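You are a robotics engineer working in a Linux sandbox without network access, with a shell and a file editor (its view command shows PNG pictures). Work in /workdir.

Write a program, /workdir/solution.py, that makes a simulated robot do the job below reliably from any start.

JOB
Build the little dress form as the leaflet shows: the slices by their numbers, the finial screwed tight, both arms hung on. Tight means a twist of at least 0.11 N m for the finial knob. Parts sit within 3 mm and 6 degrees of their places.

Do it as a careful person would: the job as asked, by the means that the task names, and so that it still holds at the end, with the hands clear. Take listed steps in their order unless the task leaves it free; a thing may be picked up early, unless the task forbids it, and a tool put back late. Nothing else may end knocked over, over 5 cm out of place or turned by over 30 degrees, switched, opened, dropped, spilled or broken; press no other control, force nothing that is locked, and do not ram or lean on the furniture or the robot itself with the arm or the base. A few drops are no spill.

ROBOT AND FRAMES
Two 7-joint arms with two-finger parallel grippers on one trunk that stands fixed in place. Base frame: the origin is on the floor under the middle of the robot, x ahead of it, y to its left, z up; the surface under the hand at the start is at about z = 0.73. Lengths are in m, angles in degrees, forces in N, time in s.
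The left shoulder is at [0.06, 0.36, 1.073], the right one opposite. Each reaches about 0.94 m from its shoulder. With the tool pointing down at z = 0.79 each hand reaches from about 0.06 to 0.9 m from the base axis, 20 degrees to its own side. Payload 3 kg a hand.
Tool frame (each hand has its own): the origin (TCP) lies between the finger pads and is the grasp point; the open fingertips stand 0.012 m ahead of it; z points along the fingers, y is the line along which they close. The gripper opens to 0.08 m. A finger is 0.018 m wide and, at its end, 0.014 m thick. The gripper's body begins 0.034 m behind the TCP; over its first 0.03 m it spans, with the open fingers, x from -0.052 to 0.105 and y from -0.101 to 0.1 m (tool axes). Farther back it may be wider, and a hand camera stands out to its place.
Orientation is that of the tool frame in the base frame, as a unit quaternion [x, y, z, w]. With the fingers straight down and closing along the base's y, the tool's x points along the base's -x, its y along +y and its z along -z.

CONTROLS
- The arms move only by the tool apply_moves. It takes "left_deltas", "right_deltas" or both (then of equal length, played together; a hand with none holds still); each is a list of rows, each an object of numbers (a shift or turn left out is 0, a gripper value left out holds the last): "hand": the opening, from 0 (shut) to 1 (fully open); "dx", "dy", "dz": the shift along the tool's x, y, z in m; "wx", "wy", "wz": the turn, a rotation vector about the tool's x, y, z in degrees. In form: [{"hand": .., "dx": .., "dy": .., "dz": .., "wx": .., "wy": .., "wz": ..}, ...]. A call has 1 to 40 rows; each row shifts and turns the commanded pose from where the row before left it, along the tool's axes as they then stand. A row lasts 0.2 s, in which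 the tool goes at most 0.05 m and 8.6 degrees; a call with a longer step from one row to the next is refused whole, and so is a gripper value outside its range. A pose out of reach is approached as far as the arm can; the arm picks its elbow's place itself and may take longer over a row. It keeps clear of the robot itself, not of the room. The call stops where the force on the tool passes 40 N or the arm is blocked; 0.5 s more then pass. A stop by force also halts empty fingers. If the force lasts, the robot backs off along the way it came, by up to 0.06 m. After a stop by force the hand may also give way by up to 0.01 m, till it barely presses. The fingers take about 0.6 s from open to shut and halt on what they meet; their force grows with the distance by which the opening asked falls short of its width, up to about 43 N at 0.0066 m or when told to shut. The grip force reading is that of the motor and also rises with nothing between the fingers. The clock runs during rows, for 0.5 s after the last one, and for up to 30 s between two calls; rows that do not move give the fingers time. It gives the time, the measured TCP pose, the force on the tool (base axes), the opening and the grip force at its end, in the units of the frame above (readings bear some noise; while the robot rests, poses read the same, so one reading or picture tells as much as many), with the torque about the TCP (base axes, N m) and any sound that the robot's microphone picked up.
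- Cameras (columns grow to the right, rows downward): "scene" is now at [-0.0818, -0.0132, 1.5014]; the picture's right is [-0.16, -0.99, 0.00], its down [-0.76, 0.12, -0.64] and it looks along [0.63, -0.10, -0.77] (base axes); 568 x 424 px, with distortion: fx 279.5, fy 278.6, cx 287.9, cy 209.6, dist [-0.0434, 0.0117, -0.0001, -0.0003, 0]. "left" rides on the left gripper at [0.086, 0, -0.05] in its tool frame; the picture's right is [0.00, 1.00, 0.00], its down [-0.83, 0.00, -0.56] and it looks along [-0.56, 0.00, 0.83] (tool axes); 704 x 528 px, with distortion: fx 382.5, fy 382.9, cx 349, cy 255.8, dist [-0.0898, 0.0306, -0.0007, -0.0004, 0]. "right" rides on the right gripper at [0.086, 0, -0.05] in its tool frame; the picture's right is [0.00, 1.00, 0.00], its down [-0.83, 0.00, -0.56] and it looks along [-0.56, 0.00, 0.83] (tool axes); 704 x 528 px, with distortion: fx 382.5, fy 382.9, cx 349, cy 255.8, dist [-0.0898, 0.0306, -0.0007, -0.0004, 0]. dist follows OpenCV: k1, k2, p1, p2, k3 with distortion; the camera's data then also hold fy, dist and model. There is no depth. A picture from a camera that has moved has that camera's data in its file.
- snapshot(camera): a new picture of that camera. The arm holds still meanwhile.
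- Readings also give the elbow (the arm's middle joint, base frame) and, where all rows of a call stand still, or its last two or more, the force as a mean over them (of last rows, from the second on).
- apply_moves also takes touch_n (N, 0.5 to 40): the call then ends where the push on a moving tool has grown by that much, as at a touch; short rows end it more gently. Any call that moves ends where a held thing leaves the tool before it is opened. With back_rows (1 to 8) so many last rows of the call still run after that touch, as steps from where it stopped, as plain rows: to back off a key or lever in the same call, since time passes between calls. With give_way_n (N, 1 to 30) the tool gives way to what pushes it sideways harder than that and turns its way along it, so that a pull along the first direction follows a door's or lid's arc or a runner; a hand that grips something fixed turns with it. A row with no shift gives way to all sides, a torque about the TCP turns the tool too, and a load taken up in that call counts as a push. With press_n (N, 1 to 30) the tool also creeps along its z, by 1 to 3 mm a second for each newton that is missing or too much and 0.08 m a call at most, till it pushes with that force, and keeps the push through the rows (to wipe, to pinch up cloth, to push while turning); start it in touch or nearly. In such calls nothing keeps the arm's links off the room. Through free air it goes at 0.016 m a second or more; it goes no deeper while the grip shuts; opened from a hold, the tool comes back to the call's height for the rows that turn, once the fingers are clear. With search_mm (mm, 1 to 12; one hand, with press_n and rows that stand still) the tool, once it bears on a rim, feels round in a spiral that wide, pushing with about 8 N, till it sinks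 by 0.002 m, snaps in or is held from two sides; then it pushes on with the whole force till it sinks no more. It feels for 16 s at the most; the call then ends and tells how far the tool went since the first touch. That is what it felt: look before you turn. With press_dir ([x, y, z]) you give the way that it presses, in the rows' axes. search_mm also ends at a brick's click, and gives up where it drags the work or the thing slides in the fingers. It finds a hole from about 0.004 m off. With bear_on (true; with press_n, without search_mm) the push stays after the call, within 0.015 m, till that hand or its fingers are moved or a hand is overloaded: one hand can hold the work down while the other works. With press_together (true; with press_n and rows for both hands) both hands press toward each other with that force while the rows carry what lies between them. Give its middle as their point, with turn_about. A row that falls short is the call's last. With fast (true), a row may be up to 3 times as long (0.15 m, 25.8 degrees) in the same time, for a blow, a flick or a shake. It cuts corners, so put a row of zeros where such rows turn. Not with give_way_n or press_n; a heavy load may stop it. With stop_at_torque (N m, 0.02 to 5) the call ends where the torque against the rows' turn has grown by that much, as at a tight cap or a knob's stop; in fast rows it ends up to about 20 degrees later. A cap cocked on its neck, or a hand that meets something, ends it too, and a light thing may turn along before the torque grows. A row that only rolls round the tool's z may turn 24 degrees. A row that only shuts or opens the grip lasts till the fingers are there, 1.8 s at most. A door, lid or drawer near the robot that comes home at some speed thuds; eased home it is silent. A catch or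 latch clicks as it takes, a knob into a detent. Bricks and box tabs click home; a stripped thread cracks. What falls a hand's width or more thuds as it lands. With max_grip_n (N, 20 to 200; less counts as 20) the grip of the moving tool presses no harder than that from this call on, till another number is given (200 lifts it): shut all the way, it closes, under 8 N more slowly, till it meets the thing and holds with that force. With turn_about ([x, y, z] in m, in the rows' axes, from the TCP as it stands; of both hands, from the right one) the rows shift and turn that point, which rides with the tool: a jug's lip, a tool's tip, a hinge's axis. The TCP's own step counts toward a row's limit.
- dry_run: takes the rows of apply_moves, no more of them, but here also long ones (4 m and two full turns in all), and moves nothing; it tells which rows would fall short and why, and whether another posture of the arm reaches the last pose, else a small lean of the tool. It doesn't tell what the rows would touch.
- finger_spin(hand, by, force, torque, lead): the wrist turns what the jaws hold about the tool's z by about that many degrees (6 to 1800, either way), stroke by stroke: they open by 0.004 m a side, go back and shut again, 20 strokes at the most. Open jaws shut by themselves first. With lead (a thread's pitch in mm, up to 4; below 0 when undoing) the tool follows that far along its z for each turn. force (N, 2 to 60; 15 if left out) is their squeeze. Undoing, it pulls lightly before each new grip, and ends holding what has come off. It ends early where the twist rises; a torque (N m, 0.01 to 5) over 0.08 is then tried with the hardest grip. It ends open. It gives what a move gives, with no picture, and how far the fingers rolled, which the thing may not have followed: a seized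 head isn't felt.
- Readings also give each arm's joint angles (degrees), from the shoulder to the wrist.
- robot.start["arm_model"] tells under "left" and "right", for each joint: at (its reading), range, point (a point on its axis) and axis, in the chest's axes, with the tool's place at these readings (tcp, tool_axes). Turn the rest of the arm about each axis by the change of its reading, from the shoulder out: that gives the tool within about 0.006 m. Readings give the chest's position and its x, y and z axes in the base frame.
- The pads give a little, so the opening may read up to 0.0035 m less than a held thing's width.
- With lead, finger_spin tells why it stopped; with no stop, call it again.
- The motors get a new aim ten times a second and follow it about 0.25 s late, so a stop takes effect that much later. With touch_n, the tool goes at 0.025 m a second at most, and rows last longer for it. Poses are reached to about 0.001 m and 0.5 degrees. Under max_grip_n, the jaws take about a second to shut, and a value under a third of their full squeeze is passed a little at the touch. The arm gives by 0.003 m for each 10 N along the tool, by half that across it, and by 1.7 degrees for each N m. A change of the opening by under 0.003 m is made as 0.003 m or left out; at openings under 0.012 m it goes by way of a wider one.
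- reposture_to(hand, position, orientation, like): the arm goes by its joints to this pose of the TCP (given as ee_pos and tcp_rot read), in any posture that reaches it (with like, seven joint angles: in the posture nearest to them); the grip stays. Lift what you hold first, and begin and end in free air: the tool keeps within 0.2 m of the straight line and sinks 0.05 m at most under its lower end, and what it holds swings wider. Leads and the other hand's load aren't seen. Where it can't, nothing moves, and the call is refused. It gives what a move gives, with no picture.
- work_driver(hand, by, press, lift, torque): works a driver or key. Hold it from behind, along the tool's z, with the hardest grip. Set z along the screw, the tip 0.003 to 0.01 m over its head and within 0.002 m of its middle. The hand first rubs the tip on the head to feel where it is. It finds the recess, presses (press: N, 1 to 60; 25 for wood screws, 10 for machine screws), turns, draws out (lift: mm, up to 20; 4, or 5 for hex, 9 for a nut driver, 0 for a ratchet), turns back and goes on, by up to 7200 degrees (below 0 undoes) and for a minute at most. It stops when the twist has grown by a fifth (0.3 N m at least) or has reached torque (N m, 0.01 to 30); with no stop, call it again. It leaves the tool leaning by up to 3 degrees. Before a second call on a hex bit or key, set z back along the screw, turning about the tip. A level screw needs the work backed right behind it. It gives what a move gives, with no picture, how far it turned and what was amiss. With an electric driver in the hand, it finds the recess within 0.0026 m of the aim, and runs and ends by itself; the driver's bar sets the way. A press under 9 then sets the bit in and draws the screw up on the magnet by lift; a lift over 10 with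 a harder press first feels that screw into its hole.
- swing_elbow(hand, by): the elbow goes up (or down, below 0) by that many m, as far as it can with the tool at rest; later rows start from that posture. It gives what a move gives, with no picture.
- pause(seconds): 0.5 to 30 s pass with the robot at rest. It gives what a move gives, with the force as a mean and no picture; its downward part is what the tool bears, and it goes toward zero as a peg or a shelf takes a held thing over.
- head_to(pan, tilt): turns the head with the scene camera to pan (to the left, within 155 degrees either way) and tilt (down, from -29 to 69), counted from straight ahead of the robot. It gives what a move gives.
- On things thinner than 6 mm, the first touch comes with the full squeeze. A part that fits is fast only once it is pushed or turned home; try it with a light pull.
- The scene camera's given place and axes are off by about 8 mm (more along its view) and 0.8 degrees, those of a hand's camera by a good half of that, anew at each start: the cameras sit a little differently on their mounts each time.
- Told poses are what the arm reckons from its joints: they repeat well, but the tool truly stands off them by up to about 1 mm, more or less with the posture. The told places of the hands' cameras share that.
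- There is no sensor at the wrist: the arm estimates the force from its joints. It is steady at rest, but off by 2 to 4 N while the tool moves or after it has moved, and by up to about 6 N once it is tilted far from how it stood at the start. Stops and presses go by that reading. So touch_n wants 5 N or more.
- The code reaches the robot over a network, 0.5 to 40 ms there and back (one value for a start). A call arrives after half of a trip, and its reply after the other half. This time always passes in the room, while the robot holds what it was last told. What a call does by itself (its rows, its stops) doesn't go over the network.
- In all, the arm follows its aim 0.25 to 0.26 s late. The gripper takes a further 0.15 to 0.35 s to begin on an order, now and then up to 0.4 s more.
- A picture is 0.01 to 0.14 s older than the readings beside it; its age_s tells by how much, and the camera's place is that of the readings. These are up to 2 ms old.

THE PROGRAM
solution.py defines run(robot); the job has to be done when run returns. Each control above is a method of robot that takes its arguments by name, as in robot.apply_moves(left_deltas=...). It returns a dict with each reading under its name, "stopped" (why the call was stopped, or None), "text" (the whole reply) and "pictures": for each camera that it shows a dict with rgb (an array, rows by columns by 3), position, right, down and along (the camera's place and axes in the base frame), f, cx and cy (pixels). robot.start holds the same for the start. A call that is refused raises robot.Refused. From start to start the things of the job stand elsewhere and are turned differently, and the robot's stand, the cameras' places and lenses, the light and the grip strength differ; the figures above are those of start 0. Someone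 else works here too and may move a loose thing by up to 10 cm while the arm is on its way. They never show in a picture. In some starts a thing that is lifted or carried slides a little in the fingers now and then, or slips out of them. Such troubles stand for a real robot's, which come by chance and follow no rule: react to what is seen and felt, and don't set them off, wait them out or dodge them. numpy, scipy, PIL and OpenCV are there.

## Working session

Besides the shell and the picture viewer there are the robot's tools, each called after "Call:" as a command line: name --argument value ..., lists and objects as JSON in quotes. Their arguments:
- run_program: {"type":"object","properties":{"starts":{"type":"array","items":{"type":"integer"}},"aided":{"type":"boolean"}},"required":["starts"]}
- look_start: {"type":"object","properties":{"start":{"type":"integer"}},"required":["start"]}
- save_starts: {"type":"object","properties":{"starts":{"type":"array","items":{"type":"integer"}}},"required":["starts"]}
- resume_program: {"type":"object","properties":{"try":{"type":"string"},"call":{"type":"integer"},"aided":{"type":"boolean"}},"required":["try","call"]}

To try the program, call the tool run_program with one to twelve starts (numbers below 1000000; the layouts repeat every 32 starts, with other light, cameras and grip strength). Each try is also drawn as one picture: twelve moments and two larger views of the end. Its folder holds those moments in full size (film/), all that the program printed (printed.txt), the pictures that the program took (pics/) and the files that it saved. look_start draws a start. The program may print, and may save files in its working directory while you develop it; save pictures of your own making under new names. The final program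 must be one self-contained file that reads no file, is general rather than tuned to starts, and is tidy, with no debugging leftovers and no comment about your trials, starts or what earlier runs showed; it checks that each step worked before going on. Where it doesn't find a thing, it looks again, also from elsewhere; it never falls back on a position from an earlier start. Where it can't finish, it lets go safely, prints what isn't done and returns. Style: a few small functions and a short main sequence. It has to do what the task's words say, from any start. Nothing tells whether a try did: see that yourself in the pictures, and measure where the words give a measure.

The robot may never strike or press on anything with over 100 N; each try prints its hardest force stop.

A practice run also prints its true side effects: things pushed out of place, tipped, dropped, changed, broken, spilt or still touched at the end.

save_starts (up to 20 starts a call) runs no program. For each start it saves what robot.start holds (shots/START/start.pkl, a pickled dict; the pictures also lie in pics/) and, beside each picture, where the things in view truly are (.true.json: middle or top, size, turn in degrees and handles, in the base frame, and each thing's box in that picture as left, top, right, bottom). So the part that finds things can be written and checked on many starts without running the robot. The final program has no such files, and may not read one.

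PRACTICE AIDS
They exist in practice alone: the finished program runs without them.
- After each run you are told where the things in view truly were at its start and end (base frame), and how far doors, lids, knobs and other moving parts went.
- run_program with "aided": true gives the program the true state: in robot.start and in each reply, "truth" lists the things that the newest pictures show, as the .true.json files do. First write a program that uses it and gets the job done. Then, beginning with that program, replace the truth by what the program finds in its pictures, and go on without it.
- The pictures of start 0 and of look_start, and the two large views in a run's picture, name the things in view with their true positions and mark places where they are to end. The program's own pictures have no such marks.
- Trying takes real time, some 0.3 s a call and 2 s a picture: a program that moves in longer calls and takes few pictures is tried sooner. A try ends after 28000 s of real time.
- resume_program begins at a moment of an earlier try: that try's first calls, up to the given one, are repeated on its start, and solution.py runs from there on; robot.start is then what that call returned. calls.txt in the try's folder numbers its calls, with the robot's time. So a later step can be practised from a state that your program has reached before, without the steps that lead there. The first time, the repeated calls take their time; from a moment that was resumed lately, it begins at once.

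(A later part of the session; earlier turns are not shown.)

```bash
cd /workdir/src; cat h_plan.py i_look.py
```

```text
# ---------------------------------------------------------------- choosing grips

# Where the parts belong, seen from the stand, in the leaflet's order; the finial at the start of its thread.
THREAD = 0.006
SEATS = {"stand": UPRIGHT, **{name: shift(z=0.075 + 0.02 * i) for i, name in enumerate(SLICES)}}
SEATS.update(neck=shift(z=0.235), disc=shift(z=0.261), finial=shift(z=0.2656 + THREAD))
SEATS.update({arm: turn("z", 180 * i) @ shift(0.037, 0, 0.235) for i, arm in enumerate(ARMS)})
HOVER, PLAY, STROKE, EMPTY, LOOSE = 0.045, 0.014, 0.06, 0.004, 1.5

# pose: the tool as seen from the part; exact: firm enough to fit the part with.
Grip = namedtuple("Grip", "pose width cost exact")
Reach = namedtuple("Reach", "hand grip pose joints cost")


def pinches(centre, width, yaws, tilts=(0,), depths=(0,), cost=0.0, side=UPRIGHT):
    """Grips across a part at a centre (mm), from above or another side, tilted about their closing line."""
    origin = shift(*np.multiply(centre, MM)) @ side
    return [Grip(origin @ turn("z", yaw) @ DOWN @ turn("y", tilt) @ shift(z=-depth * MM),
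                 width * MM, cost + abs(tilt) / 60 + (depth - depths[0]) / 20, cost < LOOSE)
            for yaw, tilt, depth in itertools.product(yaws, tilts, depths)]


def slice_grips(number):
    """Grips across a slice from above and from below, and on its pegs."""
    front, back = OUTLINES[number - 1:number + 1, 1:].max(0)
    grips, y, width, below = [], (back - front) / 2, front + back, range(144, 217, 18)
    for x, cost in ((0, 0.5), (-18, LOOSE), (18, LOOSE)):
        grips += pinches((x, y, 10), width, (0, 180), range(-21, 36, 7), (4.5, 8.5), cost)
        grips += pinches((x, y, 10), width, (0, 180), below, (5, 9, 12), cost + LOOSE)
    for roll, x in itertools.product((-20, 20), (0, -18, 18)):
        grips += pinches((x, y, 10), width + 3, (0, 180), below, (2, 6), LOOSE + 0.8 + abs(x) / 18, turn("x", roll))
    x, width = (0, 12) if number == len(SLICES) else (0.9, 37.5)
    grips += pinches((x, 0, 35.6), width, (90, 270), (-50, 50), cost=2 * LOOSE)
    if number == len(SLICES):
        return (grips + pinches((0, 0, 25), 12, (0, 180), depths=(8,))
                + pinches((0, 0, 25), 12, (90, 270), depths=(8,), cost=0.4))
    return (grips + pinches((x, 0, 24), width, (90, 270), depths=(9,))
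            + pinches((14, 0, 27), 11.3, range(0, 360, 20), range(-40, 41, 20), (6, 9), LOOSE + 0.5))


def arm_grips():
    """Grips on an arm's cap from above, across its limb, and on its cap from the sides."""
    grips = pinches((22, 0, 4), 22, (0, 180), range(-50, 51, 10))
    for roll, z in itertools.product(range(0, 360, 10), (-25, -45, -70)):
        side = turn("z", roll) @ turn("y", 90)
        grips += pinches((25.5, 0, z), 21.5 + z / 17, (0, 180), range(-20, 41, 20), (4.5, 8, 11), LOOSE, side)
    for side in ON_SIDE:
        grips += pinches((0, 0, -2.5), 27, (0, 180), range(-20, 41, 20), (6, 9), LOOSE + 1, side)
    return grips


GRIPS = {name: slice_grips(i + 1) for i, name in enumerate(SLICES)}
GRIPS["stand"] = (pinches((0, 1.5, 71.5), 55, (0, 180), range(-30, 31, 15))
                  + pinches((0.9, 0, 82), 37.5, (90, 270), (-20, 0, 20), (6, 8.5), 1))
GRIPS["neck"] = (pinches((0, 0, 14), 30, (0,), range(-90, 91, 15), (0, 3, 8))
                 + pinches((0, 0, 20), 40, (90, 270), range(-15, 46, 15), (3, 7), LOOSE + 1.5, turn("y", 90))
                 + pinches((0, 0, 13.5), 38, [yaw for yaw in range(0, 360, 15) if abs(wrap(yaw, 90)) > 20],
                           range(-40, 41, 20), (3, 8), LOOSE + 3, turn("y", 90)))
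GRIPS["disc"] = (pinches((0, 0, 2.3), 28.7, (0,), (-15, 0, 15), (6, 10.4))
                 + pinches((0, 0, 15.8), 28.7, (0,), (-20, 20, 30, 40), cost=LOOSE))
GRIPS["finial"] = (pinches((0, 0, 15.5), 22, (0,), range(-90, 91, 10), (0, 3, 6, 10))
                   + pinches((0, 0, 14.5), 29, (90, 270), (0,), (7, 10), LOOSE + 1.5, turn("y", 90))
                   + pinches((0, 0, 14.5), 27, range(0, 360, 15), range(-40, 41, 20), (3, 8), LOOSE + 3, turn("y", 90)))
GRIPS.update(dict.fromkeys(ARMS, arm_grips()))


def way_to(name, pose):
    """The poses through which a part comes down to a place."""
    aside = shift(0.025 if name in ARMS and pose[2, 2] > 0.9 else 0)
    return [shift(z=HOVER) @ pose @ aside, shift(z=HOVER / 2) @ pose, pose]


def backed(tool):
    return tool @ shift(z=-HOVER)


def twins(name, pose):
    """The poses in which a part looks the same."""
    if name not in ROUND:
        return [pose]
    level = heading(pose[2, :2]) + 180 if abs(pose[2, 2]) < 0.9 else 0
    return [pose @ turn("z", level + yaw) for yaw in range(0, 360, 15)]


class Site:
    """A place where a part lies or is to lie, in any of some poses, and the ways a hand can hold it there."""

    def __init__(self, room, name, poses, margin=0.4 * MM):
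        self.room, self.name, self.poses, self.margin, self.known = room, name, poses, margin, {}
        shape = SHAPES[name]
        self.others = room.obstacles(apply(poses[0], shape.middle), [name])
        self.obstacles = np.r_[self.others, np.c_[apply(poses[0], shape.points), np.zeros(len(shape.points))]]

    def reach(self, hand, grip):
        """The easiest way for the hand to hold the part here with the grip, or None."""
        key = hand.side, grip.pose.tobytes()
            outward = unit((self.poses[0][:3, 3] - hand.shoulder) * (1, 1, 0))
            poses = sorted(self.poses, key=lambda pose: ((pose @ grip.pose)[:3, [0, 2]].T @ outward) @ (0.3, -1))
            self.known[key] = next(filter(None, (self.attempt(hand, grip, pose) for pose in poses)), None)

    def admits(self, hand, postures):
        return self.room.arm_clearance(hand.forward(postures[-1]), self.others) > max(5 * MM, 7 * self.margin)

    def attempt(self, hand, grip, pose):
        tool = pose @ grip.pose
        wrist = norm(tool[:3, 3] - WRIST[2] * tool[:3, 2] - hand.shoulder)
        if tool[2, 2] > 0.1 or abs(tool[2, 1]) > 0.45 or wrist > 0.8 or norm(tool[:2, 3] - hand.shoulder[:2]) < 0.17:
            return None
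        tools, boxes = [step @ grip.pose for step in way_to(self.name, pose)], hand_boxes(min(grip.width + PLAY, 0.08))
        stations = zip(tools[::-1] + tools[:1], [boxes] * 3 + [hand_boxes(0.08)])
        if any(self.room.hand_clearance(*station, self.obstacles) < self.margin for station in stations):
            return None
        joints, strain = hand.postures(tools, functools.partial(self.admits, hand))
        if joints is None:
            return None
        crowding = max(0, 1 - self.room.hand_clearance(tools[-1], HAND_BODY, self.others) / 0.015)
        return Reach(hand, grip, pose, joints[0], strain / 2 + crowding + angle(tools[0][:3, 2], -UP) / 60)


def cheapest(*sites, suits=lambda grip: True):
    """The best way to hold a part at the first of the sites with a grip that also serves at the others."""
    room, name, best = sites[0].room, sites[0].name, (np.inf, None)
    for grip in sorted(filter(suits, GRIPS[name]), key=lambda grip: grip.cost):
        for hand in room.hands if grip.cost < best[0] else ():
            reaches = list(itertools.takewhile(bool, (site.reach(hand, grip) for site in sites)))
            cost = grip.cost + sum(reach.cost for reach in reaches) + room.wariness(name, hand, grip)
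            if len(reaches) == len(sites) and cost < best[0]:
                best = cost, reaches
    return best[1]


def exact(grip):
    return grip.exact


def lying(room, name):
    """The site where a part is now."""
    return Site(room, name, twins(name, room.places[name]))


def on_edge(name, pose):
    return name in SLICES and abs(pose[2, 1]) > 0.8


def free_spots(room, name, berth):
    """Places on the board that leave a berth around a part, the handiest first."""
    shape, here = SHAPES[name], room.places[name][:3, 3]
    spots = apply(room.board, block(np.arange(-0.1, 0.101, 0.01), np.arange(-0.38, 0.381, 0.01), (0,)))
    left = cdist(spots[:, :2], room.obstacles(without=[name])[:, :2]).min(1) - norm(shape.corners[:, :2], axis=1).max()
    spans = np.array([norm((spots - hand.shoulder)[:, :2], axis=1) for hand in room.hands])
    cost = norm(spots - here, axis=1) / 5 + np.maximum(abs(spans - 0.55) - 0.17, 0).sum(0) - left.clip(None, 0.05)
    if name != "stand":
        cost += np.maximum(0.2 - norm(spots - room.places["stand"][:3, 3], axis=1), 0)
    chosen = []
    for index in np.argsort(cost):
        if left[index] > berth and len(chosen) < 12 and all(norm(spots[index] - spot) > 0.035 for spot in chosen):
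            chosen.append(spots[index])
    return chosen


def stopovers(room, name, margin=0.4 * MM):
    """Sites on the board where a part can be put down, upright or as it lies; a slice on edge, leaning a little."""
    rest = min(KINDS[name][1], key=lambda rest: angle(rest[2, :3], room.places[name][2, :3]))
    if on_edge(name, rest):
        ways = [turn("x", 20 * rest[2, 1])]
    else:
        ways = [rest] if name in ARMS or rest is UPRIGHT else [UPRIGHT, rest]
    lies = [turn("z", yaw) @ way for way in ways
            for yaw in range(0, 1 if name in ROUND and way is UPRIGHT else 360, 30)]
    for spot, lie in itertools.product(free_spots(room, name, 0.012), lies):
        yield Site(room, name, twins(name, settled(SHAPES[name], shift(*spot) @ lie, room.board)), margin)


def go_together(first, second):
    """Whether both hands can have hold of a part with these grips."""
    boxes = hand_boxes(first.width + PLAY)
    points = np.concatenate([block(*np.linspace(*corners, 8).T) for corners in hand_boxes(second.width + PLAY)])
    return box_distance(boxes, apply(inv(first.pose) @ second.pose, points)).min() > 6 * MM


def plan_fetch(start, goal):
    """How to take a part up for the goal; if it is overturned, also the grips for the other hand to take it over."""
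    direct, room, options = cheapest(start, goal, suits=exact), goal.room, []
    if direct or start.name in ROUND or start.poses[0][2, 2] > 0.7:
        return direct and (direct[0], [])
    for hand, grip in itertools.product(room.hands, GRIPS[start.name]):
        reach = start.reach(hand, grip)
        takers = [taker for taker in filter(exact, GRIPS[start.name])
                  if reach and goal.reach(room.other(hand), taker) and go_together(grip, taker)]
        if takers:
            options.append((grip.cost + reach.cost + room.wariness(start.name, hand, grip), (reach, takers)))
    return min(options, key=lambda option: option[0], default=(0, None))[1]


def plan_stopover(room, name, goal):
    """How to take a part up and put it down on the board where it can be gripped for the goal."""
    start = lying(room, name)
    for site in stopovers(room, name) if cheapest(start) else ():
        reaches = cheapest(start, site)
        if reaches and plan_fetch(Site(goal.room, name, site.poses), goal):
            return reaches


def pushes(room, name):
    """The directions in which a part can be pushed, the best first: a slice on edge over, else to more room."""
    pose, obstacles, options = room.places[name], room.obstacles(without=[name]), []
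    points, tall = apply(pose, SHAPES[name].sparse), obstacles[obstacles[:, 2] > BOARD_Z + 0.05]
    for yaw in range(0, 360, 15):
        way = STROKE * turn("z", yaw)[:3, 0]
        end = points.mean(0) + way
        outside = (abs(apply(inv(room.board), end)[:2]) - (0.1, 0.38)).clip(0).sum()
        berth = min(0.17, norm((tall[:, :3] - end)[:, :2], axis=1).min())
        gain = -way @ pose[:3, 2] if on_edge(name, pose) else berth - outside
        if min((cdist(points + share * way, obstacles[:, :3]) - obstacles[:, 3]).min() for share in (0.5, 1)) > 0:
            options.append((gain - 0.03 * room.tried[name, yaw // 45], yaw))
    return [yaw for _, yaw in sorted(options, reverse=True)]


def plan_push(room, name):
    """How shut fingers can push a part: the hand, its posture, the direction and the tool's way."""
    site, boxes = lying(room, name), hand_boxes(0)
    points = apply(room.places[name], SHAPES[name].points)
    middle, low, high = points.mean(0), points[:, 2].min(), points[:, 2].max()
    height = high - 0.012 if on_edge(name, room.places[name]) else low + 2 * MM
    for yaw, stroke, tilt, facing in itertools.product(pushes(room, name), (STROKE, STROKE / 2),
                                                       range(0, 61, 20), range(0, 360, 30)):
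        way, tool = turn("z", yaw)[:3, 0], turn("z", yaw + facing) @ DOWN @ turn("y", tilt)
        tips = apply(tool, box_corners(boxes[len(HAND_BODY)::2]))
        behind = middle + way * (np.min((points - middle) @ way) - np.max(tips @ way) - 5 * MM)
        tool = shift(*behind[:2], height - tips[:, 2].min()) @ tool
        tools = [shift(z=HOVER) @ tool, tool, shift(*way * stroke / 2) @ tool, shift(*way * (stroke + 5 * MM)) @ tool]
        stations = zip(tools, [site.obstacles] * 2 + [site.others] * 2)
        if all(room.hand_clearance(tool, boxes, things) > MM for tool, things in stations):
            for hand in room.hands:
                joints = hand.postures(tools, lambda q: site.admits(hand, q) and site.admits(hand, q[:2]))[0]
                if joints is not None:
                    return hand, joints[0], yaw, tools
    raise Trouble("no grip is found for the " + name)


def plan_meeting(room, hand, ways):
    """Where the hand can hold its part over the board while the other's tool goes one of some ways.

    The ways are as seen from the part. Gives the postures of the hand and of the other, and the number of the way.
    """
    hands, obstacles, holder = (hand, room.other(hand)), room.obstacles(), inv(hand.hold)
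    turns = Rotation.random(2000, random_state=0).as_matrix()
    pointing = [(0.4, -0.65 * either.sign, -0.65) for either in hands]
    ease = np.array([turns @ holder[:3, 2] @ pointing[0] + turns @ way[0][:3, 2] @ pointing[1] for way in ways])
    for height, x, y in itertools.product((0.2, 0.3, 0.42), (0.0, -0.07), (0.2, -0.2, 0.1, -0.1, 0)):
        for index, lie in zip(*np.unravel_index(np.argsort(-ease, axis=None)[:40], ease.shape)):
            pose = shift(*apply(room.board, (x, y * hand.sign, height)))
            pose[:3, :3] = turns[lie]
            found = [either.postures([pose @ tool for tool in way])
                     for either, way in zip(hands, ([holder, backed(holder)], ways[index]))]
            if max(strain for _, strain in found) < 2.5:
                frames = [[either.forward(q) for q in joints] for either, (joints, _) in zip(hands, found)]
                if (min(room.posture_clearance(each, 0.08, obstacles) for each in frames[0] + frames[1]) > 0.02
                        and room.arm_clearance(frames[0][0], arm_balls(frames[1][-1], 0.08)) > 0.02
                        and room.arm_clearance(frames[1][-1], arm_balls(frames[0][0], 0.08)) > 0.02):
                    return found[0][0][0], found[1][0][0], index
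    raise Trouble("the hands cannot meet")


def side_views(room, hand, seat):
    """The safe postures in which the hand's camera looks at a seat from the form's front or back, the best first."""
    obstacles, options = np.r_[room.obstacles(), room.other_arm(hand)], []
    for side, aside, roll in itertools.product((90, -90), (0, 15, -15, 30, -30), range(0, 360, 30)):
        camera = seat @ turn("z", side + aside) @ turn("y", 98) @ turn("z", roll) @ shift(z=-0.29)
        joints, strain = hand.postures([camera @ inv(MOUNT)])
        if joints is not None and room.posture_clearance(hand.forward(joints[0]), 0.08, obstacles) > 0.035:
            options.append((strain + abs(aside) / 10, joints[0]))
    return [joints for _, joints in sorted(options, key=lambda option: option[0])]


def built_up_to(room, part, stand):
    """The room as it will be when a part's turn has come, with the stand at that pose."""
    future, earlier = copy.copy(room), list(SEATS)[:list(SEATS).index(part)]
    future.places = {**room.places, **{name: stand @ SEATS[name] for name in earlier}}
    return future


def serves(room, stand):
    """Whether both arms could be hung on, with room to spare, with the stand at that pose."""
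    future = built_up_to(room, ARMS[0], stand)
    trips = ([Site(future, arm, [pose], 2 * MM) for pose in (stand @ SEATS[arm], room.places[arm])] for arm in ARMS)
    return all(cheapest(*sites, suits=exact) for sites in trips)


def plan_stand(room):
    """How to bring the stand within reach."""
    stand, start = room.places["stand"], lying(room, "stand")
    for berth, yaw in itertools.product((0.03, 0.01), (0, 25, -25, 50, -50, 75, -75)):
        for spot in free_spots(room, "stand", berth)[:5]:
            pose = placed(stand @ turn("z", yaw), spot)
            reaches = cheapest(start, Site(room, "stand", [pose]))
            if reaches and serves(room, pose):
                return reaches
    raise Trouble("there is no place within reach for the stand")


# ---------------------------------------------------------------- getting about and looking

RACK = shift(0.1, -0.355) @ turn("z", 90)
HOLDERS = {"disc": shift(-0.115, 0, 0.0085),
           **{arm: RACK @ turn("z", 180 * i) @ shift(0.037, 0, 0.095) for i, arm in enumerate(ARMS)}}
# For the left hand: a point of the board, and the camera's distance, yaw and pitch.
OUTLOOKS = (((0, 0.33), 0.36, 0, 65), ((0, 0.08), 0.36, -10, 65), ((-0.05, 0.12), 0.29, -80, 48),
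            ((-0.1, 0.2), 0.27, 0, 88), ((-0.07, 0.3), 0.29, 80, 52))
STRIDES = (55,) * 6 + (150,)


def travel(room, hand, joints):
    """Takes the arm to a posture by a free way."""
    for goal in room.route(hand, joints):
        for via in np.linspace(hand.joints, goal, int(np.max(abs(goal - hand.joints) / STRIDES)) + 2)[1:]:
            hand.assume(via)


def park(room, hand):
    if span(hand.joints, hand.rest) > 0.05:
        travel(room, hand, hand.rest)


def approach(room, hand, joints):
    """Takes the arm to a posture with the other one parked; if that is shut in, this one makes way first."""
    try:
        park(room, room.other(hand))
    except Trouble:
        park(room, hand)
        park(room, room.other(hand))
    travel(room, hand, joints)


def outlook(room, hand, point, distance, yaw, pitch):
    """A posture, if there is a safe one, in which the hand's camera looks at the point."""
    tool = turn("z", yaw) @ turn("y", pitch - 55.8) @ DOWN
    tool = placed(tool @ MOUNT, point) @ shift(z=-distance) @ inv(MOUNT)
    joints = hand.postures([tool])[0]
    if joints is not None and room.posture_clearance(hand.forward(joints[0]), 0.08, room.obstacles()) > 0.02:
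        return joints[0]


def look_from(room, hand, point, distance, yaw, pitch):
    """Pictures of a point (one or none), from that side or one near it."""
    for further, aside in itertools.product((0, 0.06), (0, 20, -20, 45, -45)):
        joints = outlook(room, hand, point, distance + further, yaw + aside, pitch)
        if joints is not None:
            approach(room, hand, joints)
            return [hand.look()]
    return []


def look_over_board(room, hand, aside=0):
    hand.fingers(0.08)
    views = []
    for (x, y), distance, yaw, pitch in OUTLOOKS:
        point = apply(room.board, (x, y * hand.sign, 0))
        views += look_from(room, hand, point, distance, yaw * hand.sign + aside, pitch)
    return views


def look_over_room(room):
    """Finds the board and the leaflet with the head's camera."""
    for pan, tilt in ((0, 48), (-12, 42), (12, 55)):
        room.robot.head_to(pan=pan, tilt=tilt)
        picture = room.robot.snapshot(camera="scene")["pictures"]["scene"]
        view = View(picture, told_pose(picture))
        board = find_board([view])
        if board is not None:
            room.board = fit(SHAPES["board"], board, [view], (20, 20, 1, 0.1, 0.1, 2))[0]
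            view.cast = colour_cast([view], room.board)
            rating, room.places["leaflet"] = find_leaflet(view, room.board)
            if rating > 0.5:
                return
    raise Trouble("the board and the leaflet are not seen")


def set_cameras_right(room):
    """Corrects the hands' cameras by the board's grid; gives their pictures of it."""
    views = [look_over_board(room, hand) for hand in room.hands]
    board = find_board(sum(views, []))
    if board is None:
        raise Trouble("the work board is not seen")
    for hand, own in zip(room.hands, views):
        error, hand.board = calibrate(own, board)
        hand.mount, hand.cast = hand.mount @ error, colour_cast(own, hand.board)
        for view in own:
            view.cast = hand.cast
    left, right = (hand.board for hand in room.hands)
    if apart(left, right) > 6 * MM:
        raise Trouble("the hands' cameras do not agree")
    room.board = left @ screw(unscrew(inv(left) @ right) / 2)
    return sum(views, [])


def survey(room):
    """Finds everything on the table."""
    for hand in room.hands:
        park(room, hand)
    look_over_room(room)
    room.floor, told = BOARD_Z + 0.11, room.board
    views = set_cameras_right(room)
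    room.floor = BOARD_Z
    room.places["leaflet"] = refit_leaflet(room.board @ inv(told) @ room.places["leaflet"], views)
    for name, holder in {"rack": RACK, **HOLDERS}.items():
        room.places[name] = room.board @ holder
    doubtful = [name for name in SEATS if not spot(room, name, views, room.board) or name == "finial"]
    for name in doubtful:
        hunt(room, name)


def aloft(pose):
    return pose[2, 3] > BOARD_Z + 0.06


def spot(room, name, views, board, within=None):
    """Notes where the pictures show a part: where it was or on its holder, else nearby or anywhere on the table."""
    shape, last, others = SHAPES[name], room.places.get(name), room.things(name)
    rating, pose = 0, None
    for known in (last, room.board @ HOLDERS[name] if name in HOLDERS else None):
        if known is not None and rating < CERTAIN:
            close = nearest(views, apply(known, shape.middle))
            fits = [judge(name, way, close, (3, 3, 1, 2, 2, 5), 10, others) for way in lookalikes(name, known)]
            if best_of(fits)[0] < CERTAIN and aloft(known):
                fits.append(refit(name, known, close, others))
            rating, pose = best_of([(rating, pose), *fits])
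    if rating < CERTAIN:
        area = (grid_around(placed(board, np.r_[last[:2, 3], board[2, 3]]), within, within) if within
                else grid_around(board @ shift(0.08), 0.28, 0.6))
        rating, pose = best_of([(rating, pose), search(name, views, area, board, others)])
    if rating >= SEEN and name == "finial":
        pose = laid_down(name, rating, pose, nearest(views, apply(pose, shape.middle)), board, others)
    if rating >= SEEN:
        room.places[name] = at_rest(shape, pose, room.board) if name == "disc" else pose
    return rating >= SEEN


def look_around(room, point):
    """Pictures of a point from two sides, and the board's pose as that hand reckons it."""
    hand = min(room.hands, key=lambda hand: norm(point - hand.shoulder))
    hand.fingers(0.08)
    outward = heading(point - hand.shoulder)
    return [view for aside in (-50, 50) for view in look_from(room, hand, point, 0.28, outward + aside, 65)], hand.board


def hunt(room, name):
    """Looks for a part from more and more places: at and under its last place, on the form, all over the table."""
    last = room.places.get(name)
    if last is not None:
        for point in (apply(last, SHAPES[name].middle), np.r_[last[:2, 3], BOARD_Z])[not aloft(last):]:
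            if spot(room, name, *look_around(room, point), 0.2):
                return
    if room.mounted and name not in ARMS:
        top = room.mounted[-1]
        room.places[name] = shift(z=0.02) @ room.places[top]
        views, board = look_around(room, room.places[top][:3, 3])
        if spot(room, name, views, shift(z=SEATS[top][2, 3] + SHAPES[top].box[1, 2]) @ board, 0.05):
            return
    room.places.pop(name, None)
    for aside in (30, -30):
        if spot(room, name, [view for hand in room.hands for view in look_over_board(room, hand, aside)], room.board):
            return
    raise Trouble("the %s is not found" % name)
```

```bash
cd /workdir/src; cat j_carry.py k_build.py l_main.py
```

```text
# ---------------------------------------------------------------- taking parts up and putting them down

def see_hold(hand, view):
    """Notes how the part sits in the fingers; False if it is not seen there."""
    if hand.gap < EMPTY:
        return False
    squashed = hand.squashed()
    steady = judge(hand.load, squashed, [view], (0.5, 0.5, 0.5, 1, 1, 1), 5, trust=0.5, squeeze=hand.pose[:3, 1])
    end_on = hand.load in ARMS and hand.grip.exact
    slid = steady if end_on and steady[0] >= SEEN else refit(hand.load, squashed, [view], squeeze=hand.pose[:3, 1])
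    rating, pose = slid if slid[0] > steady[0] + 0.05 else steady
    if rating >= SEEN:
        hand.hold = inv(hand.pose) @ unstretched(pose, SHAPES[hand.load].middle)
        view.screens.append((SHAPES[hand.load], pose))
    return rating >= SEEN


def check_hold(hand):
    """A picture that shows the part in the fingers."""
    view = hand.look()
    if not see_hold(hand, view):
        raise Trouble("the %s is not in the fingers" % hand.load)
    return view


def straddle(hand, grip, way):
    """Brings the open fingers down the way."""
    hand.fingers(grip.width + PLAY)
    hand.move(way[0])
    if not hand.move(*way[1:], rest=2, touch_n=8) and apart(hand.pose, way[-1]) > 2 * MM:
        hand.move(*way[1::-1])
        raise Trouble("the fingers met something")


def draw_in(room, hand):
    """Brings a part that can roll in from the table's front while it is still low."""
    depth, obstacles = apply(inv(room.board), hand.aim[:3, 3])[0], np.r_[room.obstacles(), room.other_arm(hand)]
    margin = np.clip(room.clearance(hand, hand.joints, obstacles) - MM, 5 * MM, 0.02)
    for goal, aside in itertools.product((0, -0.04, -0.08), sorted(np.linspace(-0.25, 0.25, 11), key=abs)):
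        tool = room.board @ shift(goal - depth, aside, 0.01) @ inv(room.board) @ hand.aim
        for joints in hand.akin(hand.joints, tool) if depth < goal - 0.03 else ():
            if all(room.clearance(hand, q, obstacles) > margin for q in np.linspace(hand.joints, joints, 15)):
                return hand.assume(joints)


def take(room, name, reach):
    """Grips a part and lifts it; False if it turns out to lie elsewhere."""
    hand, grip = reach.hand, reach.grip
    room.tried[name, hand.side, grip.pose.tobytes()] += 1
    hand.fingers(0.08)
    approach(room, hand, reach.joints)
    if not spot(room, name, [hand.look()], hand.board, 0.06):
        hunt(room, name)
        return False
    reach = lying(room, name).reach(hand, grip)
    if not reach or apart(hand.forward(reach.joints)[2], hand.pose) > 0.04:
        return False
    way = [pose @ grip.pose for pose in way_to(name, reach.pose)]
    straddle(hand, grip, way)
    hand.fingers(0, max_grip_n=200 if name == "stand" else 30)
    hand.load, hand.hold, hand.grip = name, inv(hand.pose) @ reach.pose, grip
    hand.move(*way[1::-1])
    check_hold(hand)
    if name in ROUND:
        draw_in(room, hand)
    return True


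def clings(hand):
    """Whether the part that was let go has stayed on a finger."""
    view, play = hand.look(), (hand.gap - hand.grip.width) / 2
    return any(judge(hand.load, hand.pose @ shift(y=y) @ hand.hold, [view], (2, 2, 2, 3, 3, 3), 10)[0] >= SEEN
               for y in (-play, play))


def release(room, hand, way, wipes=()):
    """Lets go of the part where it is, and draws back along the way.

    wipes: how much lower the fingers may go, one try after the other, to wipe off a part that clings to them.
    """
    start, room.places[hand.load] = hand.aim, hand.pose @ hand.hold
    hand.fingers(min(hand.grip.width, hand.gap + 6 * MM) + PLAY)
    hand.move(*way, step=0.01)
    for lower in (*wipes, None):
        if not clings(hand):
            break
        if lower is None:
            raise Trouble("the %s clings to a finger" % hand.load)
        hand.move(start, touch_n=6)
        hand.fingers(hand.gap + 9 * MM)
        hand.move(shift(z=-lower) @ start, step=2 * MM, touch_n=12)
        hand.move(*way, step=0.01)
    hand.load = None
    hand.fingers(0.08)


def put_down(room, reach):
    """Sets the part down; one that has slid in the fingers, on its lowest corner."""
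    hand, name = reach.hand, reach.hand.load
    approach(room, hand, reach.joints)
    see_hold(hand, hand.look())
    tool = inv(hand.hold) if apart(inv(hand.hold), reach.grip.pose) < 0.01 else reach.grip.pose
    way = [pose @ tool for pose in way_to(name, reach.pose)]
    held, lying_there = (apply(pose, SHAPES[name].corners)[:, 2].min() for pose in (way[2] @ hand.hold, reach.pose))
    hand.move(way[1])
    hand.move(shift(z=lying_there - held - 1.5 * MM) @ way[2], touch_n=6)
    release(room, hand, way[1::-1], (4 * MM, 7 * MM))
    room.places[name] = reach.pose


def move_part(room, name, start, goal):
    if take(room, name, start):
        put_down(room, goal)


def push(room, name):
    hand, joints, yaw, way = plan_push(room, name)
    room.tried[name, yaw // 45] += 1
    hand.fingers(0)
    approach(room, hand, joints)
    hand.move(*way, touch_n=8)
    hand.move(shift(z=HOVER) @ hand.aim)
    hunt(room, name)


def relocate(room, name, goal):
    """Carries a part to where it can be gripped for the goal, or else gives it a push."""
    reaches = plan_stopover(room, name, goal)
    if reaches:
        move_part(room, name, *reaches)
    else:
        push(room, name)


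def meet(room, hand, ways):
    """Brings the held part and the other hand to the start of one of some ways; gives its number."""
    own, others, index = plan_meeting(room, hand, ways)
    approach(room, hand, own)
    travel(room, room.other(hand), others)
    return index


def hand_over(room, hand, grips):
    """Passes the held part on to the other hand, which takes it with one of the grips."""
    other, name = room.other(hand), hand.load
    grip = grips[meet(room, hand, [[backed(grip.pose), grip.pose] for grip in grips])]
    check_hold(hand)
    view = other.look()
    view.screens += hand.finger_shapes()
    rating, pose = judge(name, hand.pose @ hand.hold, [view], (2, 2, 2, 1, 1, 1), 12, trust=0.5)
    pose = pose if rating >= SEEN else hand.pose @ hand.hold
    straddle(other, grip, [backed(pose @ grip.pose), pose @ grip.pose])
    other.fingers(0, max_grip_n=30)
    if other.gap < grip.width / 2:
        other.fingers(grip.width + PLAY)
        other.move(backed(other.pose))
        raise Trouble("the other hand did not get hold of the " + name)
    release(room, hand, [backed(hand.pose)])
    other.load, other.hold, other.grip = name, inv(other.pose) @ pose, grip
    park(room, hand)
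    check_hold(other)
    return other


def fetch(room, name, goals):
    """Takes a part up with a grip that can bring it to one of the goals; gives the hand."""
    for _ in range(6):
        goal = Site(room, name, goals)
        reach, takers = plan_fetch(lying(room, name), goal) or (None, None)
        if not reach:
            relocate(room, name, goal)
        elif take(room, name, reach):
            return hand_over(room, reach.hand, takers) if takers else reach.hand
    raise Trouble("the %s could not be taken up" % name)


def set_aside(room, hand):
    """Frees a hand: puts down what it holds, or looks for what it has lost."""
    name = hand.load
    hand.fingers(0)
    if hand.gap < EMPTY:
        room.places[name], hand.load = settled(SHAPES[name], hand.pose @ hand.hold, room.board), None
        hand.fingers(0.08)
        return hunt(room, name)
    if name in ARMS and hand.grip.exact:
        room.places[name] = room.board @ HOLDERS[name]
    back, elsewhere = [Site(room, name, twins(name, room.places[name]), -3 * MM)], stopovers(room, name, -2 * MM)
    sites = itertools.chain(back, elsewhere) if name in ARMS and hand.grip.exact else itertools.chain(elsewhere, back)
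    reach = next(filter(None, (site.reach(hand, hand.grip) for site in sites)), None)
    if not reach:
        raise Trouble("there is no place to put the %s down" % name)
    put_down(room, reach)


# ---------------------------------------------------------------- building

CARRIERS = {**dict(zip(list(SEATS)[1:], SEATS)), "finial": "neck", **dict.fromkeys(ARMS, "shoulder")}
RIMS = {"neck": 3 * MM, "disc": 8 * MM, "finial": 1.5 * MM, **dict.fromkeys(ARMS, 6.5 * MM)}
TWIST = 0.2


def seats(room, name):
    """The poses in which a part can sit on the form."""
    seat = room.places[CARRIERS[name]] @ inv(SEATS[CARRIERS[name]]) @ SEATS[name]
    return [seat @ turn("z", yaw) for yaw in range(0, 360, 90)] if name == "neck" else twins(name, seat)


def sight(room, name, view, yaws=(0,)):
    """Notes just where a part of the form is; the neck, if it shows too faintly, by the disc on it."""
    spread, others = (2, 2, 1, 0.1, 0.1, 0.1 if name in ROUND else 2), room.things(name)
    rating, pose = best_of(judge(name, room.places[name] @ turn("z", yaw), [view], spread, 12, others, 0.6)
                           for yaw in yaws)
    if rating < SEEN and name == "neck" and "disc" in room.mounted:
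        rating, pose = judge("neck with disc", room.places[name], [view], spread, 12, room.things(name, "disc"), 0.6)
    if rating < SEEN:
        raise Trouble("the %s is not seen on the form" % name)
    room.places[name] = placed(turn("z", heading(pose[:3, 0])), pose[:3, 3])


def find_form(room):
    """Looks whether the form has been moved, by its topmost oval part."""
    name = [part for part in room.mounted if part == "stand" or part in SLICES][-1]
    last = room.places[name]
    views, board = look_around(room, last[:3, 3])
    if judge(name, last, views, (2, 2, 1, 1, 1, 4), 10, room.things(name), 0.5)[0] < SEEN:
        level = placed(board, np.r_[last[:2, 3], board[2, 3] + SEATS[name][2, 3]])
        rating, pose = search(name, views, grid_around(level, 0.15, 0.15), level)
        if rating >= SEEN:
            yaw = wrap(heading(pose[:3, 0]) - heading(last[:3, 0]), 180)
            now = placed(last @ turn("z", yaw), np.r_[pose[:2, 3], last[2, 3]])
            room.places.update({part: now @ inv(last) @ room.places[part] for part in room.mounted})


def see_from_side(room, hand):
    """Notes how the arm sits in the fingers, as the other hand's camera sees it beside the shoulder."""
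    view, shoulder, axes = room.other(hand).look(), room.places["shoulder"], room.places["shoulder"][:3, :3]
    view.screens += hand.finger_shapes()
    held = best_of(judge(hand.load, hand.pose @ turn("y", tilt) @ hand.hold, [view], (4, 0.3, 4, 0.5, 5, 0.5), 16,
                         room.things(), 0.5, axes=axes) for tilt in (0, -8, 8, -16, 16))
    seen = judge("shoulder", shoulder, [view], (2, 0.3, 2, 0.1, 0.1, 0.1), 12, room.things("shoulder"), 0.5, axes=axes)
    if min(held[0], seen[0]) >= SEEN:
        hand.hold = inv(hand.pose) @ shoulder @ inv(seen[1]) @ held[1]


def watch(room, hand, seat):
    """Brings an arm over its seat under the eye of the other hand, since it hides its peg from its own."""
    other, start = room.other(hand), hand.aim
    for joints in side_views(room, other, seat)[:8]:
        with contextlib.suppress(Trouble):
            travel(room, other, joints)
            break
    for pose in way_to(hand.load, seat)[:2]:
        hand.move(pose @ inv(hand.hold))
        see_from_side(room, hand)
    try:
        park(room, other)
    except Trouble:
        hand.move(start)
        park(room, other)


def vantage(room, hand, name):
    """A pose near the hand's present one from which it sees much of a part of the form, past what it holds."""
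    view, obstacles, options = check_hold(hand), room.obstacles(), []
    for far, yaw, up in itertools.product((0.035, 0, 0.07), range(0, 360, 45), (0.02, 0)):
        step = shift(*far * turn("z", heading(view.pose[:3, 1]) + yaw)[:3, 0] + up * UP)
        joints = hand.postures([hand.aim, step @ hand.aim])[0]
        if joints is not None and room.posture_clearance(hand.forward(joints[1]), hand.gap, obstacles) > 5 * MM:
            others = [(shape, inv(step) @ pose) for shape, pose in room.things(name)]
            options.append((len(view.outline(SHAPES[name], inv(step) @ room.places[name], others)[0]), step @ hand.aim))
    return next((pose for count, pose in options if count >= 0.8 * best_of(options)[0]), hand.aim)


def line_up(room, hand):
    """Holds the part just over its seat, looking at both; gives the seat and the tool's way to it."""
    name = hand.load
    site = Site(room, name, seats(room, name), -MM)
    reach = site.reach(hand, hand.grip._replace(pose=inv(hand.hold))) or site.reach(hand, hand.grip)
    if not reach:
        raise Trouble("the %s cannot be brought to its seat" % name)
    approach(room, hand, reach.joints)
    if name not in ARMS:
        hand.move(vantage(room, hand, CARRIERS[name]))
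    sight(room, CARRIERS[name], check_hold(hand))
    seat = min(seats(room, name), key=lambda seat: apart(seat, reach.pose))
    if name in ARMS:
        watch(room, hand, seat)
    else:
        hand.move(*(pose @ inv(hand.hold) for pose in way_to(name, seat)[:2]))
        check_hold(hand)
    way = [pose @ inv(hand.hold) for pose in way_to(name, seat)]
    hand.move(way[1], rest=2)
    return seat, way


def drop_on(hand, way):
    """Loosens the grip at the tips of the pegs, so that the squashed slice springs back and slides down."""
    hand.move(shift(z=5.5 * MM) @ way[2], step=2 * MM, rest=2, touch_n=6)
    hand.fingers(hand.grip.width + 2 * MM)
    hand.move(shift(z=-3 * MM) @ way[2], step=2 * MM, touch_n=7)
    hand.move(shift(z=3 * MM) @ hand.aim)


def push_on(hand, way):
    """Lowers the part, and feels for the way in if it stops on the rim; True if it went in."""
    hand.move(shift(z=-2 * MM) @ way[2], step=2 * MM, touch_n=6)
    if (hand.pose - way[2])[2, 3] > RIMS[hand.load]:
        slanted = {"press_dir": (-hand.pose[2, :3]).tolist()} if angle(hand.pose[:3, 2], -UP) > 4 else {}
        hand.move(rest=4, press_n=10, search_mm=2, **slanted)
    return (hand.pose - way[2])[2, 3] <= RIMS[hand.load]


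def fit_on(room, hand):
    """Puts the held part on the form and lets go; gives its seat."""
    for _ in range(3):
        if hand.load == "neck":
            find_socket(room, hand)
        seat, way = line_up(room, hand)
        if hand.load in SLICES:
            drop_on(hand, way)
        if hand.load in SLICES or push_on(hand, way):
            release(room, hand, way[1::-1])
            return seat
        hand.move(*way[1::-1])
    raise Trouble("the %s does not find its way in" % hand.load)


def find_socket(room, hand):
    """Notes how the neck's square socket is turned in the fingers; the other hand's camera looks at it."""
    meet(room, hand, [[turn("z", yaw) @ turn("x", 12) @ turn("z", roll) @ shift(z=-0.19) @ inv(MOUNT)]
                      for yaw in range(0, 360, 45) for roll in range(0, 360, 45)])
    view, ring = room.other(hand).look(), lathe(*[(radius, 0) for radius in (6.5, 7.2, 7.9, 8.6)], count=72) * MM
    pose = fit(SHAPES["neck"], hand.squashed(), [view], (3, 3, 3, 1, 1, 1), 10, squeeze=hand.pose[:3, 1])[0]
    brightness = view.sample(view.project(apply(pose, ring))).sum(1)
    squareness = brightness @ np.exp(4j * np.arctan2(ring[:, 1], ring[:, 0])) / brightness.sum()
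    if abs(squareness) < 0.1:
        raise Trouble("the neck's socket is not seen")
    yaw = turn("z", np.angle(squareness, deg=True) / 4)
    hand.hold, hand.grip = hand.hold @ yaw, hand.grip._replace(pose=inv(yaw) @ hand.grip.pose)


def is_seated(room, name, seat, hand):
    """Sees whether a part sits at its seat: from above, and in doubt from the side, as an arm needs it."""
    views, middle = [], apply(seat, SHAPES[name].middle)
    outward = heading(middle - hand.shoulder)
    broadside = outward + wrap(heading(seat[:3, 1]) - outward, 180)
    for yaw in (None, broadside, outward)[name in ARMS:]:
        views += [hand.look()] if yaw is None else look_from(room, hand, middle, 0.2, yaw, 40)
        rating, pose = refit(name, seat, views, screens=room.things(name)) if views else (0, None)
        if rating >= SEEN:
            skew = max(angle(pose[:3, axis], seat[:3, axis]) for axis in ((2,) if name in ROUND else (0, 2)))
            seated = (abs(pose - seat)[:3, 3] < (4 * MM, 4 * MM, 2 * MM)).all() and skew < 5
            room.places[name] = seat if seated else pose
            if seated or (rating > CERTAIN and skew > 8):
                return seated
    return False


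def mount(room, name):
    """Fetches a part and fits it to the form."""
    if name in room.begun:
        hunt(room, name)
    room.begun.add(name)
    if name in ARMS:
        straighten(room)
    hand = fetch(room, name, seats(room, name))
    if not is_seated(room, name, fit_on(room, hand), hand):
        raise Trouble("the %s did not go into its place" % name)
    room.mounted.append(name)


def come_over(room, name, **options):
    """Brings an open hand over a round part of the form, with room to spare around the fingers if that can be had."""
    roomy = Site(room, name, twins(name, room.places[name]), 3 * MM)
    reaches = cheapest(roomy, **options) or cheapest(lying(room, name), **options)
    if not reaches:
        raise Trouble("the %s is out of reach" % name)
    reaches[0].hand.fingers(0.08)
    approach(room, reaches[0].hand, reaches[0].joints)
    return reaches[0]


def tighten(room):
    """Screws the finial down till the twist is reached."""
    hand, grip, pose, _, _ = come_over(room, "finial", suits=lambda grip: grip.cost == 0)
    sight(room, "neck", hand.look())
    seat = placed(pose, seats(room, "finial")[0][:3, 3] - THREAD * UP)
    way = [shift(z=2 * MM) @ step @ grip.pose for step in way_to("finial", seat)]
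    straddle(hand, grip, way)
    for _ in range(6):
        tight = hand.spin(by=1800, lead=1, torque=TWIST)
        hand.move(placed(hand.pose, way[0 if tight else 2][:3, 3]))
        if tight:
            break
    if not (tight and is_seated(room, "finial", seat, hand)):
        raise Trouble("the finial did not go down tight")


def slack(room, hand, yaws):
    """The shift and the turn that would bring the shoulder squarely over the stand; None if it is there."""
    sight(room, "shoulder", hand.look(), yaws)
    # The close look at the bare stand is the most exact one, as long as the stand has stayed there.
    bare, shoulder = hand.board @ room.bare_stand, room.places["shoulder"]
    stand = bare if apart(bare, room.places["stand"]) < 6 * MM else room.places["stand"]
    way, twist = (stand - shoulder)[:3, 3] * (1, 1, 0), wrap(heading(stand[:3, 0]) - heading(shoulder[:3, 0]))
    return (way, twist) if norm(way) > 1.2 * MM or abs(twist) > 1.2 else None


def straighten(room):
    """The slices shift and wind up within the play of their pegs; brings them back in line by the neck."""
    hand, grip, pose, _, _ = come_over(room, "neck")
    error = slack(room, hand, range(-20, 21, 5))
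    if error:
        straddle(hand, grip, [step @ grip.pose for step in way_to("neck", placed(pose, seats(room, "neck")[0][:3, 3]))])
        hand.fingers(0, max_grip_n=20)
        for _ in range(5):
            (way, twist), axis, start = error, room.places["shoulder"][:3, 3], hand.aim
            # Turned too far and back, a wound-up stack shares the turn out among its joints.
            yaws = np.r_[0:abs(twist) + 13:3, abs(twist) + np.r_[12:-1:-3]] if abs(twist) > 6 else [abs(twist)]
            hand.move(*(shift(*way) @ about(axis, turn("z", np.sign(twist) * yaw)) @ start for yaw in yaws))
            room.places["shoulder"] = shift(*way) @ room.places["shoulder"] @ turn("z", twist)
            error = slack(room, hand, (-5, 0, 5))
            if not error:
                break
        hand.fingers(grip.width + PLAY)
        hand.move(shift(z=HOVER) @ hand.pose, step=0.01)
    if error and abs(error[1]) > 3:
        raise Trouble("the slices stay twisted")


# ---------------------------------------------------------------- the job

def place_stand(room):
    """Has a close look at the stand, and moves it if the arms could not be hung on where it is."""
    for _ in range(4):
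        top = apply(room.places["stand"], SEATS["hem"][:3, 3])
        hand = min(room.hands, key=lambda hand: norm(top - hand.shoulder))
        views = look_from(room, hand, top, 0.17, heading(top - hand.shoulder), 55)
        if not spot(room, "stand", views, hand.board, 0.15):
            hunt(room, "stand")
        elif serves(room, room.places["stand"]):
            room.bare_stand = inv(hand.board) @ room.places["stand"]
            room.mounted.append("stand")
            return
        else:
            move_part(room, "stand", *plan_stand(room))
    raise Trouble("the stand could not be brought within reach")


def make_room(room):
    """Moves the parts away that the growing form would leave no grip on."""
    for name in list(SEATS)[1:]:
        for _ in range(3):
            stand = room.places["stand"]
            nearer = shift(*0.012 * (unit((room.places[name] - stand)[:3, 3]) + UP)) @ stand
            if not cheapest(lying(built_up_to(room, name, nearer), name)) and cheapest(lying(room, name)):
                future = built_up_to(room, name, stand)
                relocate(room, name, Site(future, name, seats(future, name)))


def free_hands(room):
    for hand in room.hands:
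        if hand.load:
            set_aside(room, hand)
        hand.fingers(0.08)


def persist(room, step):
    """Does a step; after trouble, frees the hands, looks at the form and starts the step afresh."""
    for attempt in range(ATTEMPTS):
        try:
            if attempt:
                free_hands(room)
            if attempt > 1 and room.mounted:
                find_form(room)
            return step(room)
        except (Trouble, room.robot.Refused) as trouble:
            print("Trouble:", trouble)
    raise Trouble("no attempt worked")


def stand_clear(room):
    free_hands(room)
    approach(room, room.hands[0], room.hands[0].rest)


def mounting(*names):
    return {"mounting the " + name: functools.partial(mount, name=name) for name in names}


ATTEMPTS = 6
STEPS = {"finding the parts": survey, "placing the stand": place_stand, "making room around the stand": make_room,
         **mounting(*SLICES, "neck", "disc", "finial"), "tightening the finial": tighten,
         **mounting(*ARMS), "straightening the form": straighten}


def run(robot):
    room, undone = Room(robot), list(STEPS)
    with contextlib.suppress(Trouble):
        while undone:
            persist(room, STEPS[undone[0]])
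            undone.pop(0)
    with contextlib.suppress(Trouble):
        persist(room, stand_clear)
    print("Not done: " + ", ".join(undone) if undone else "The dress form is built.")
```

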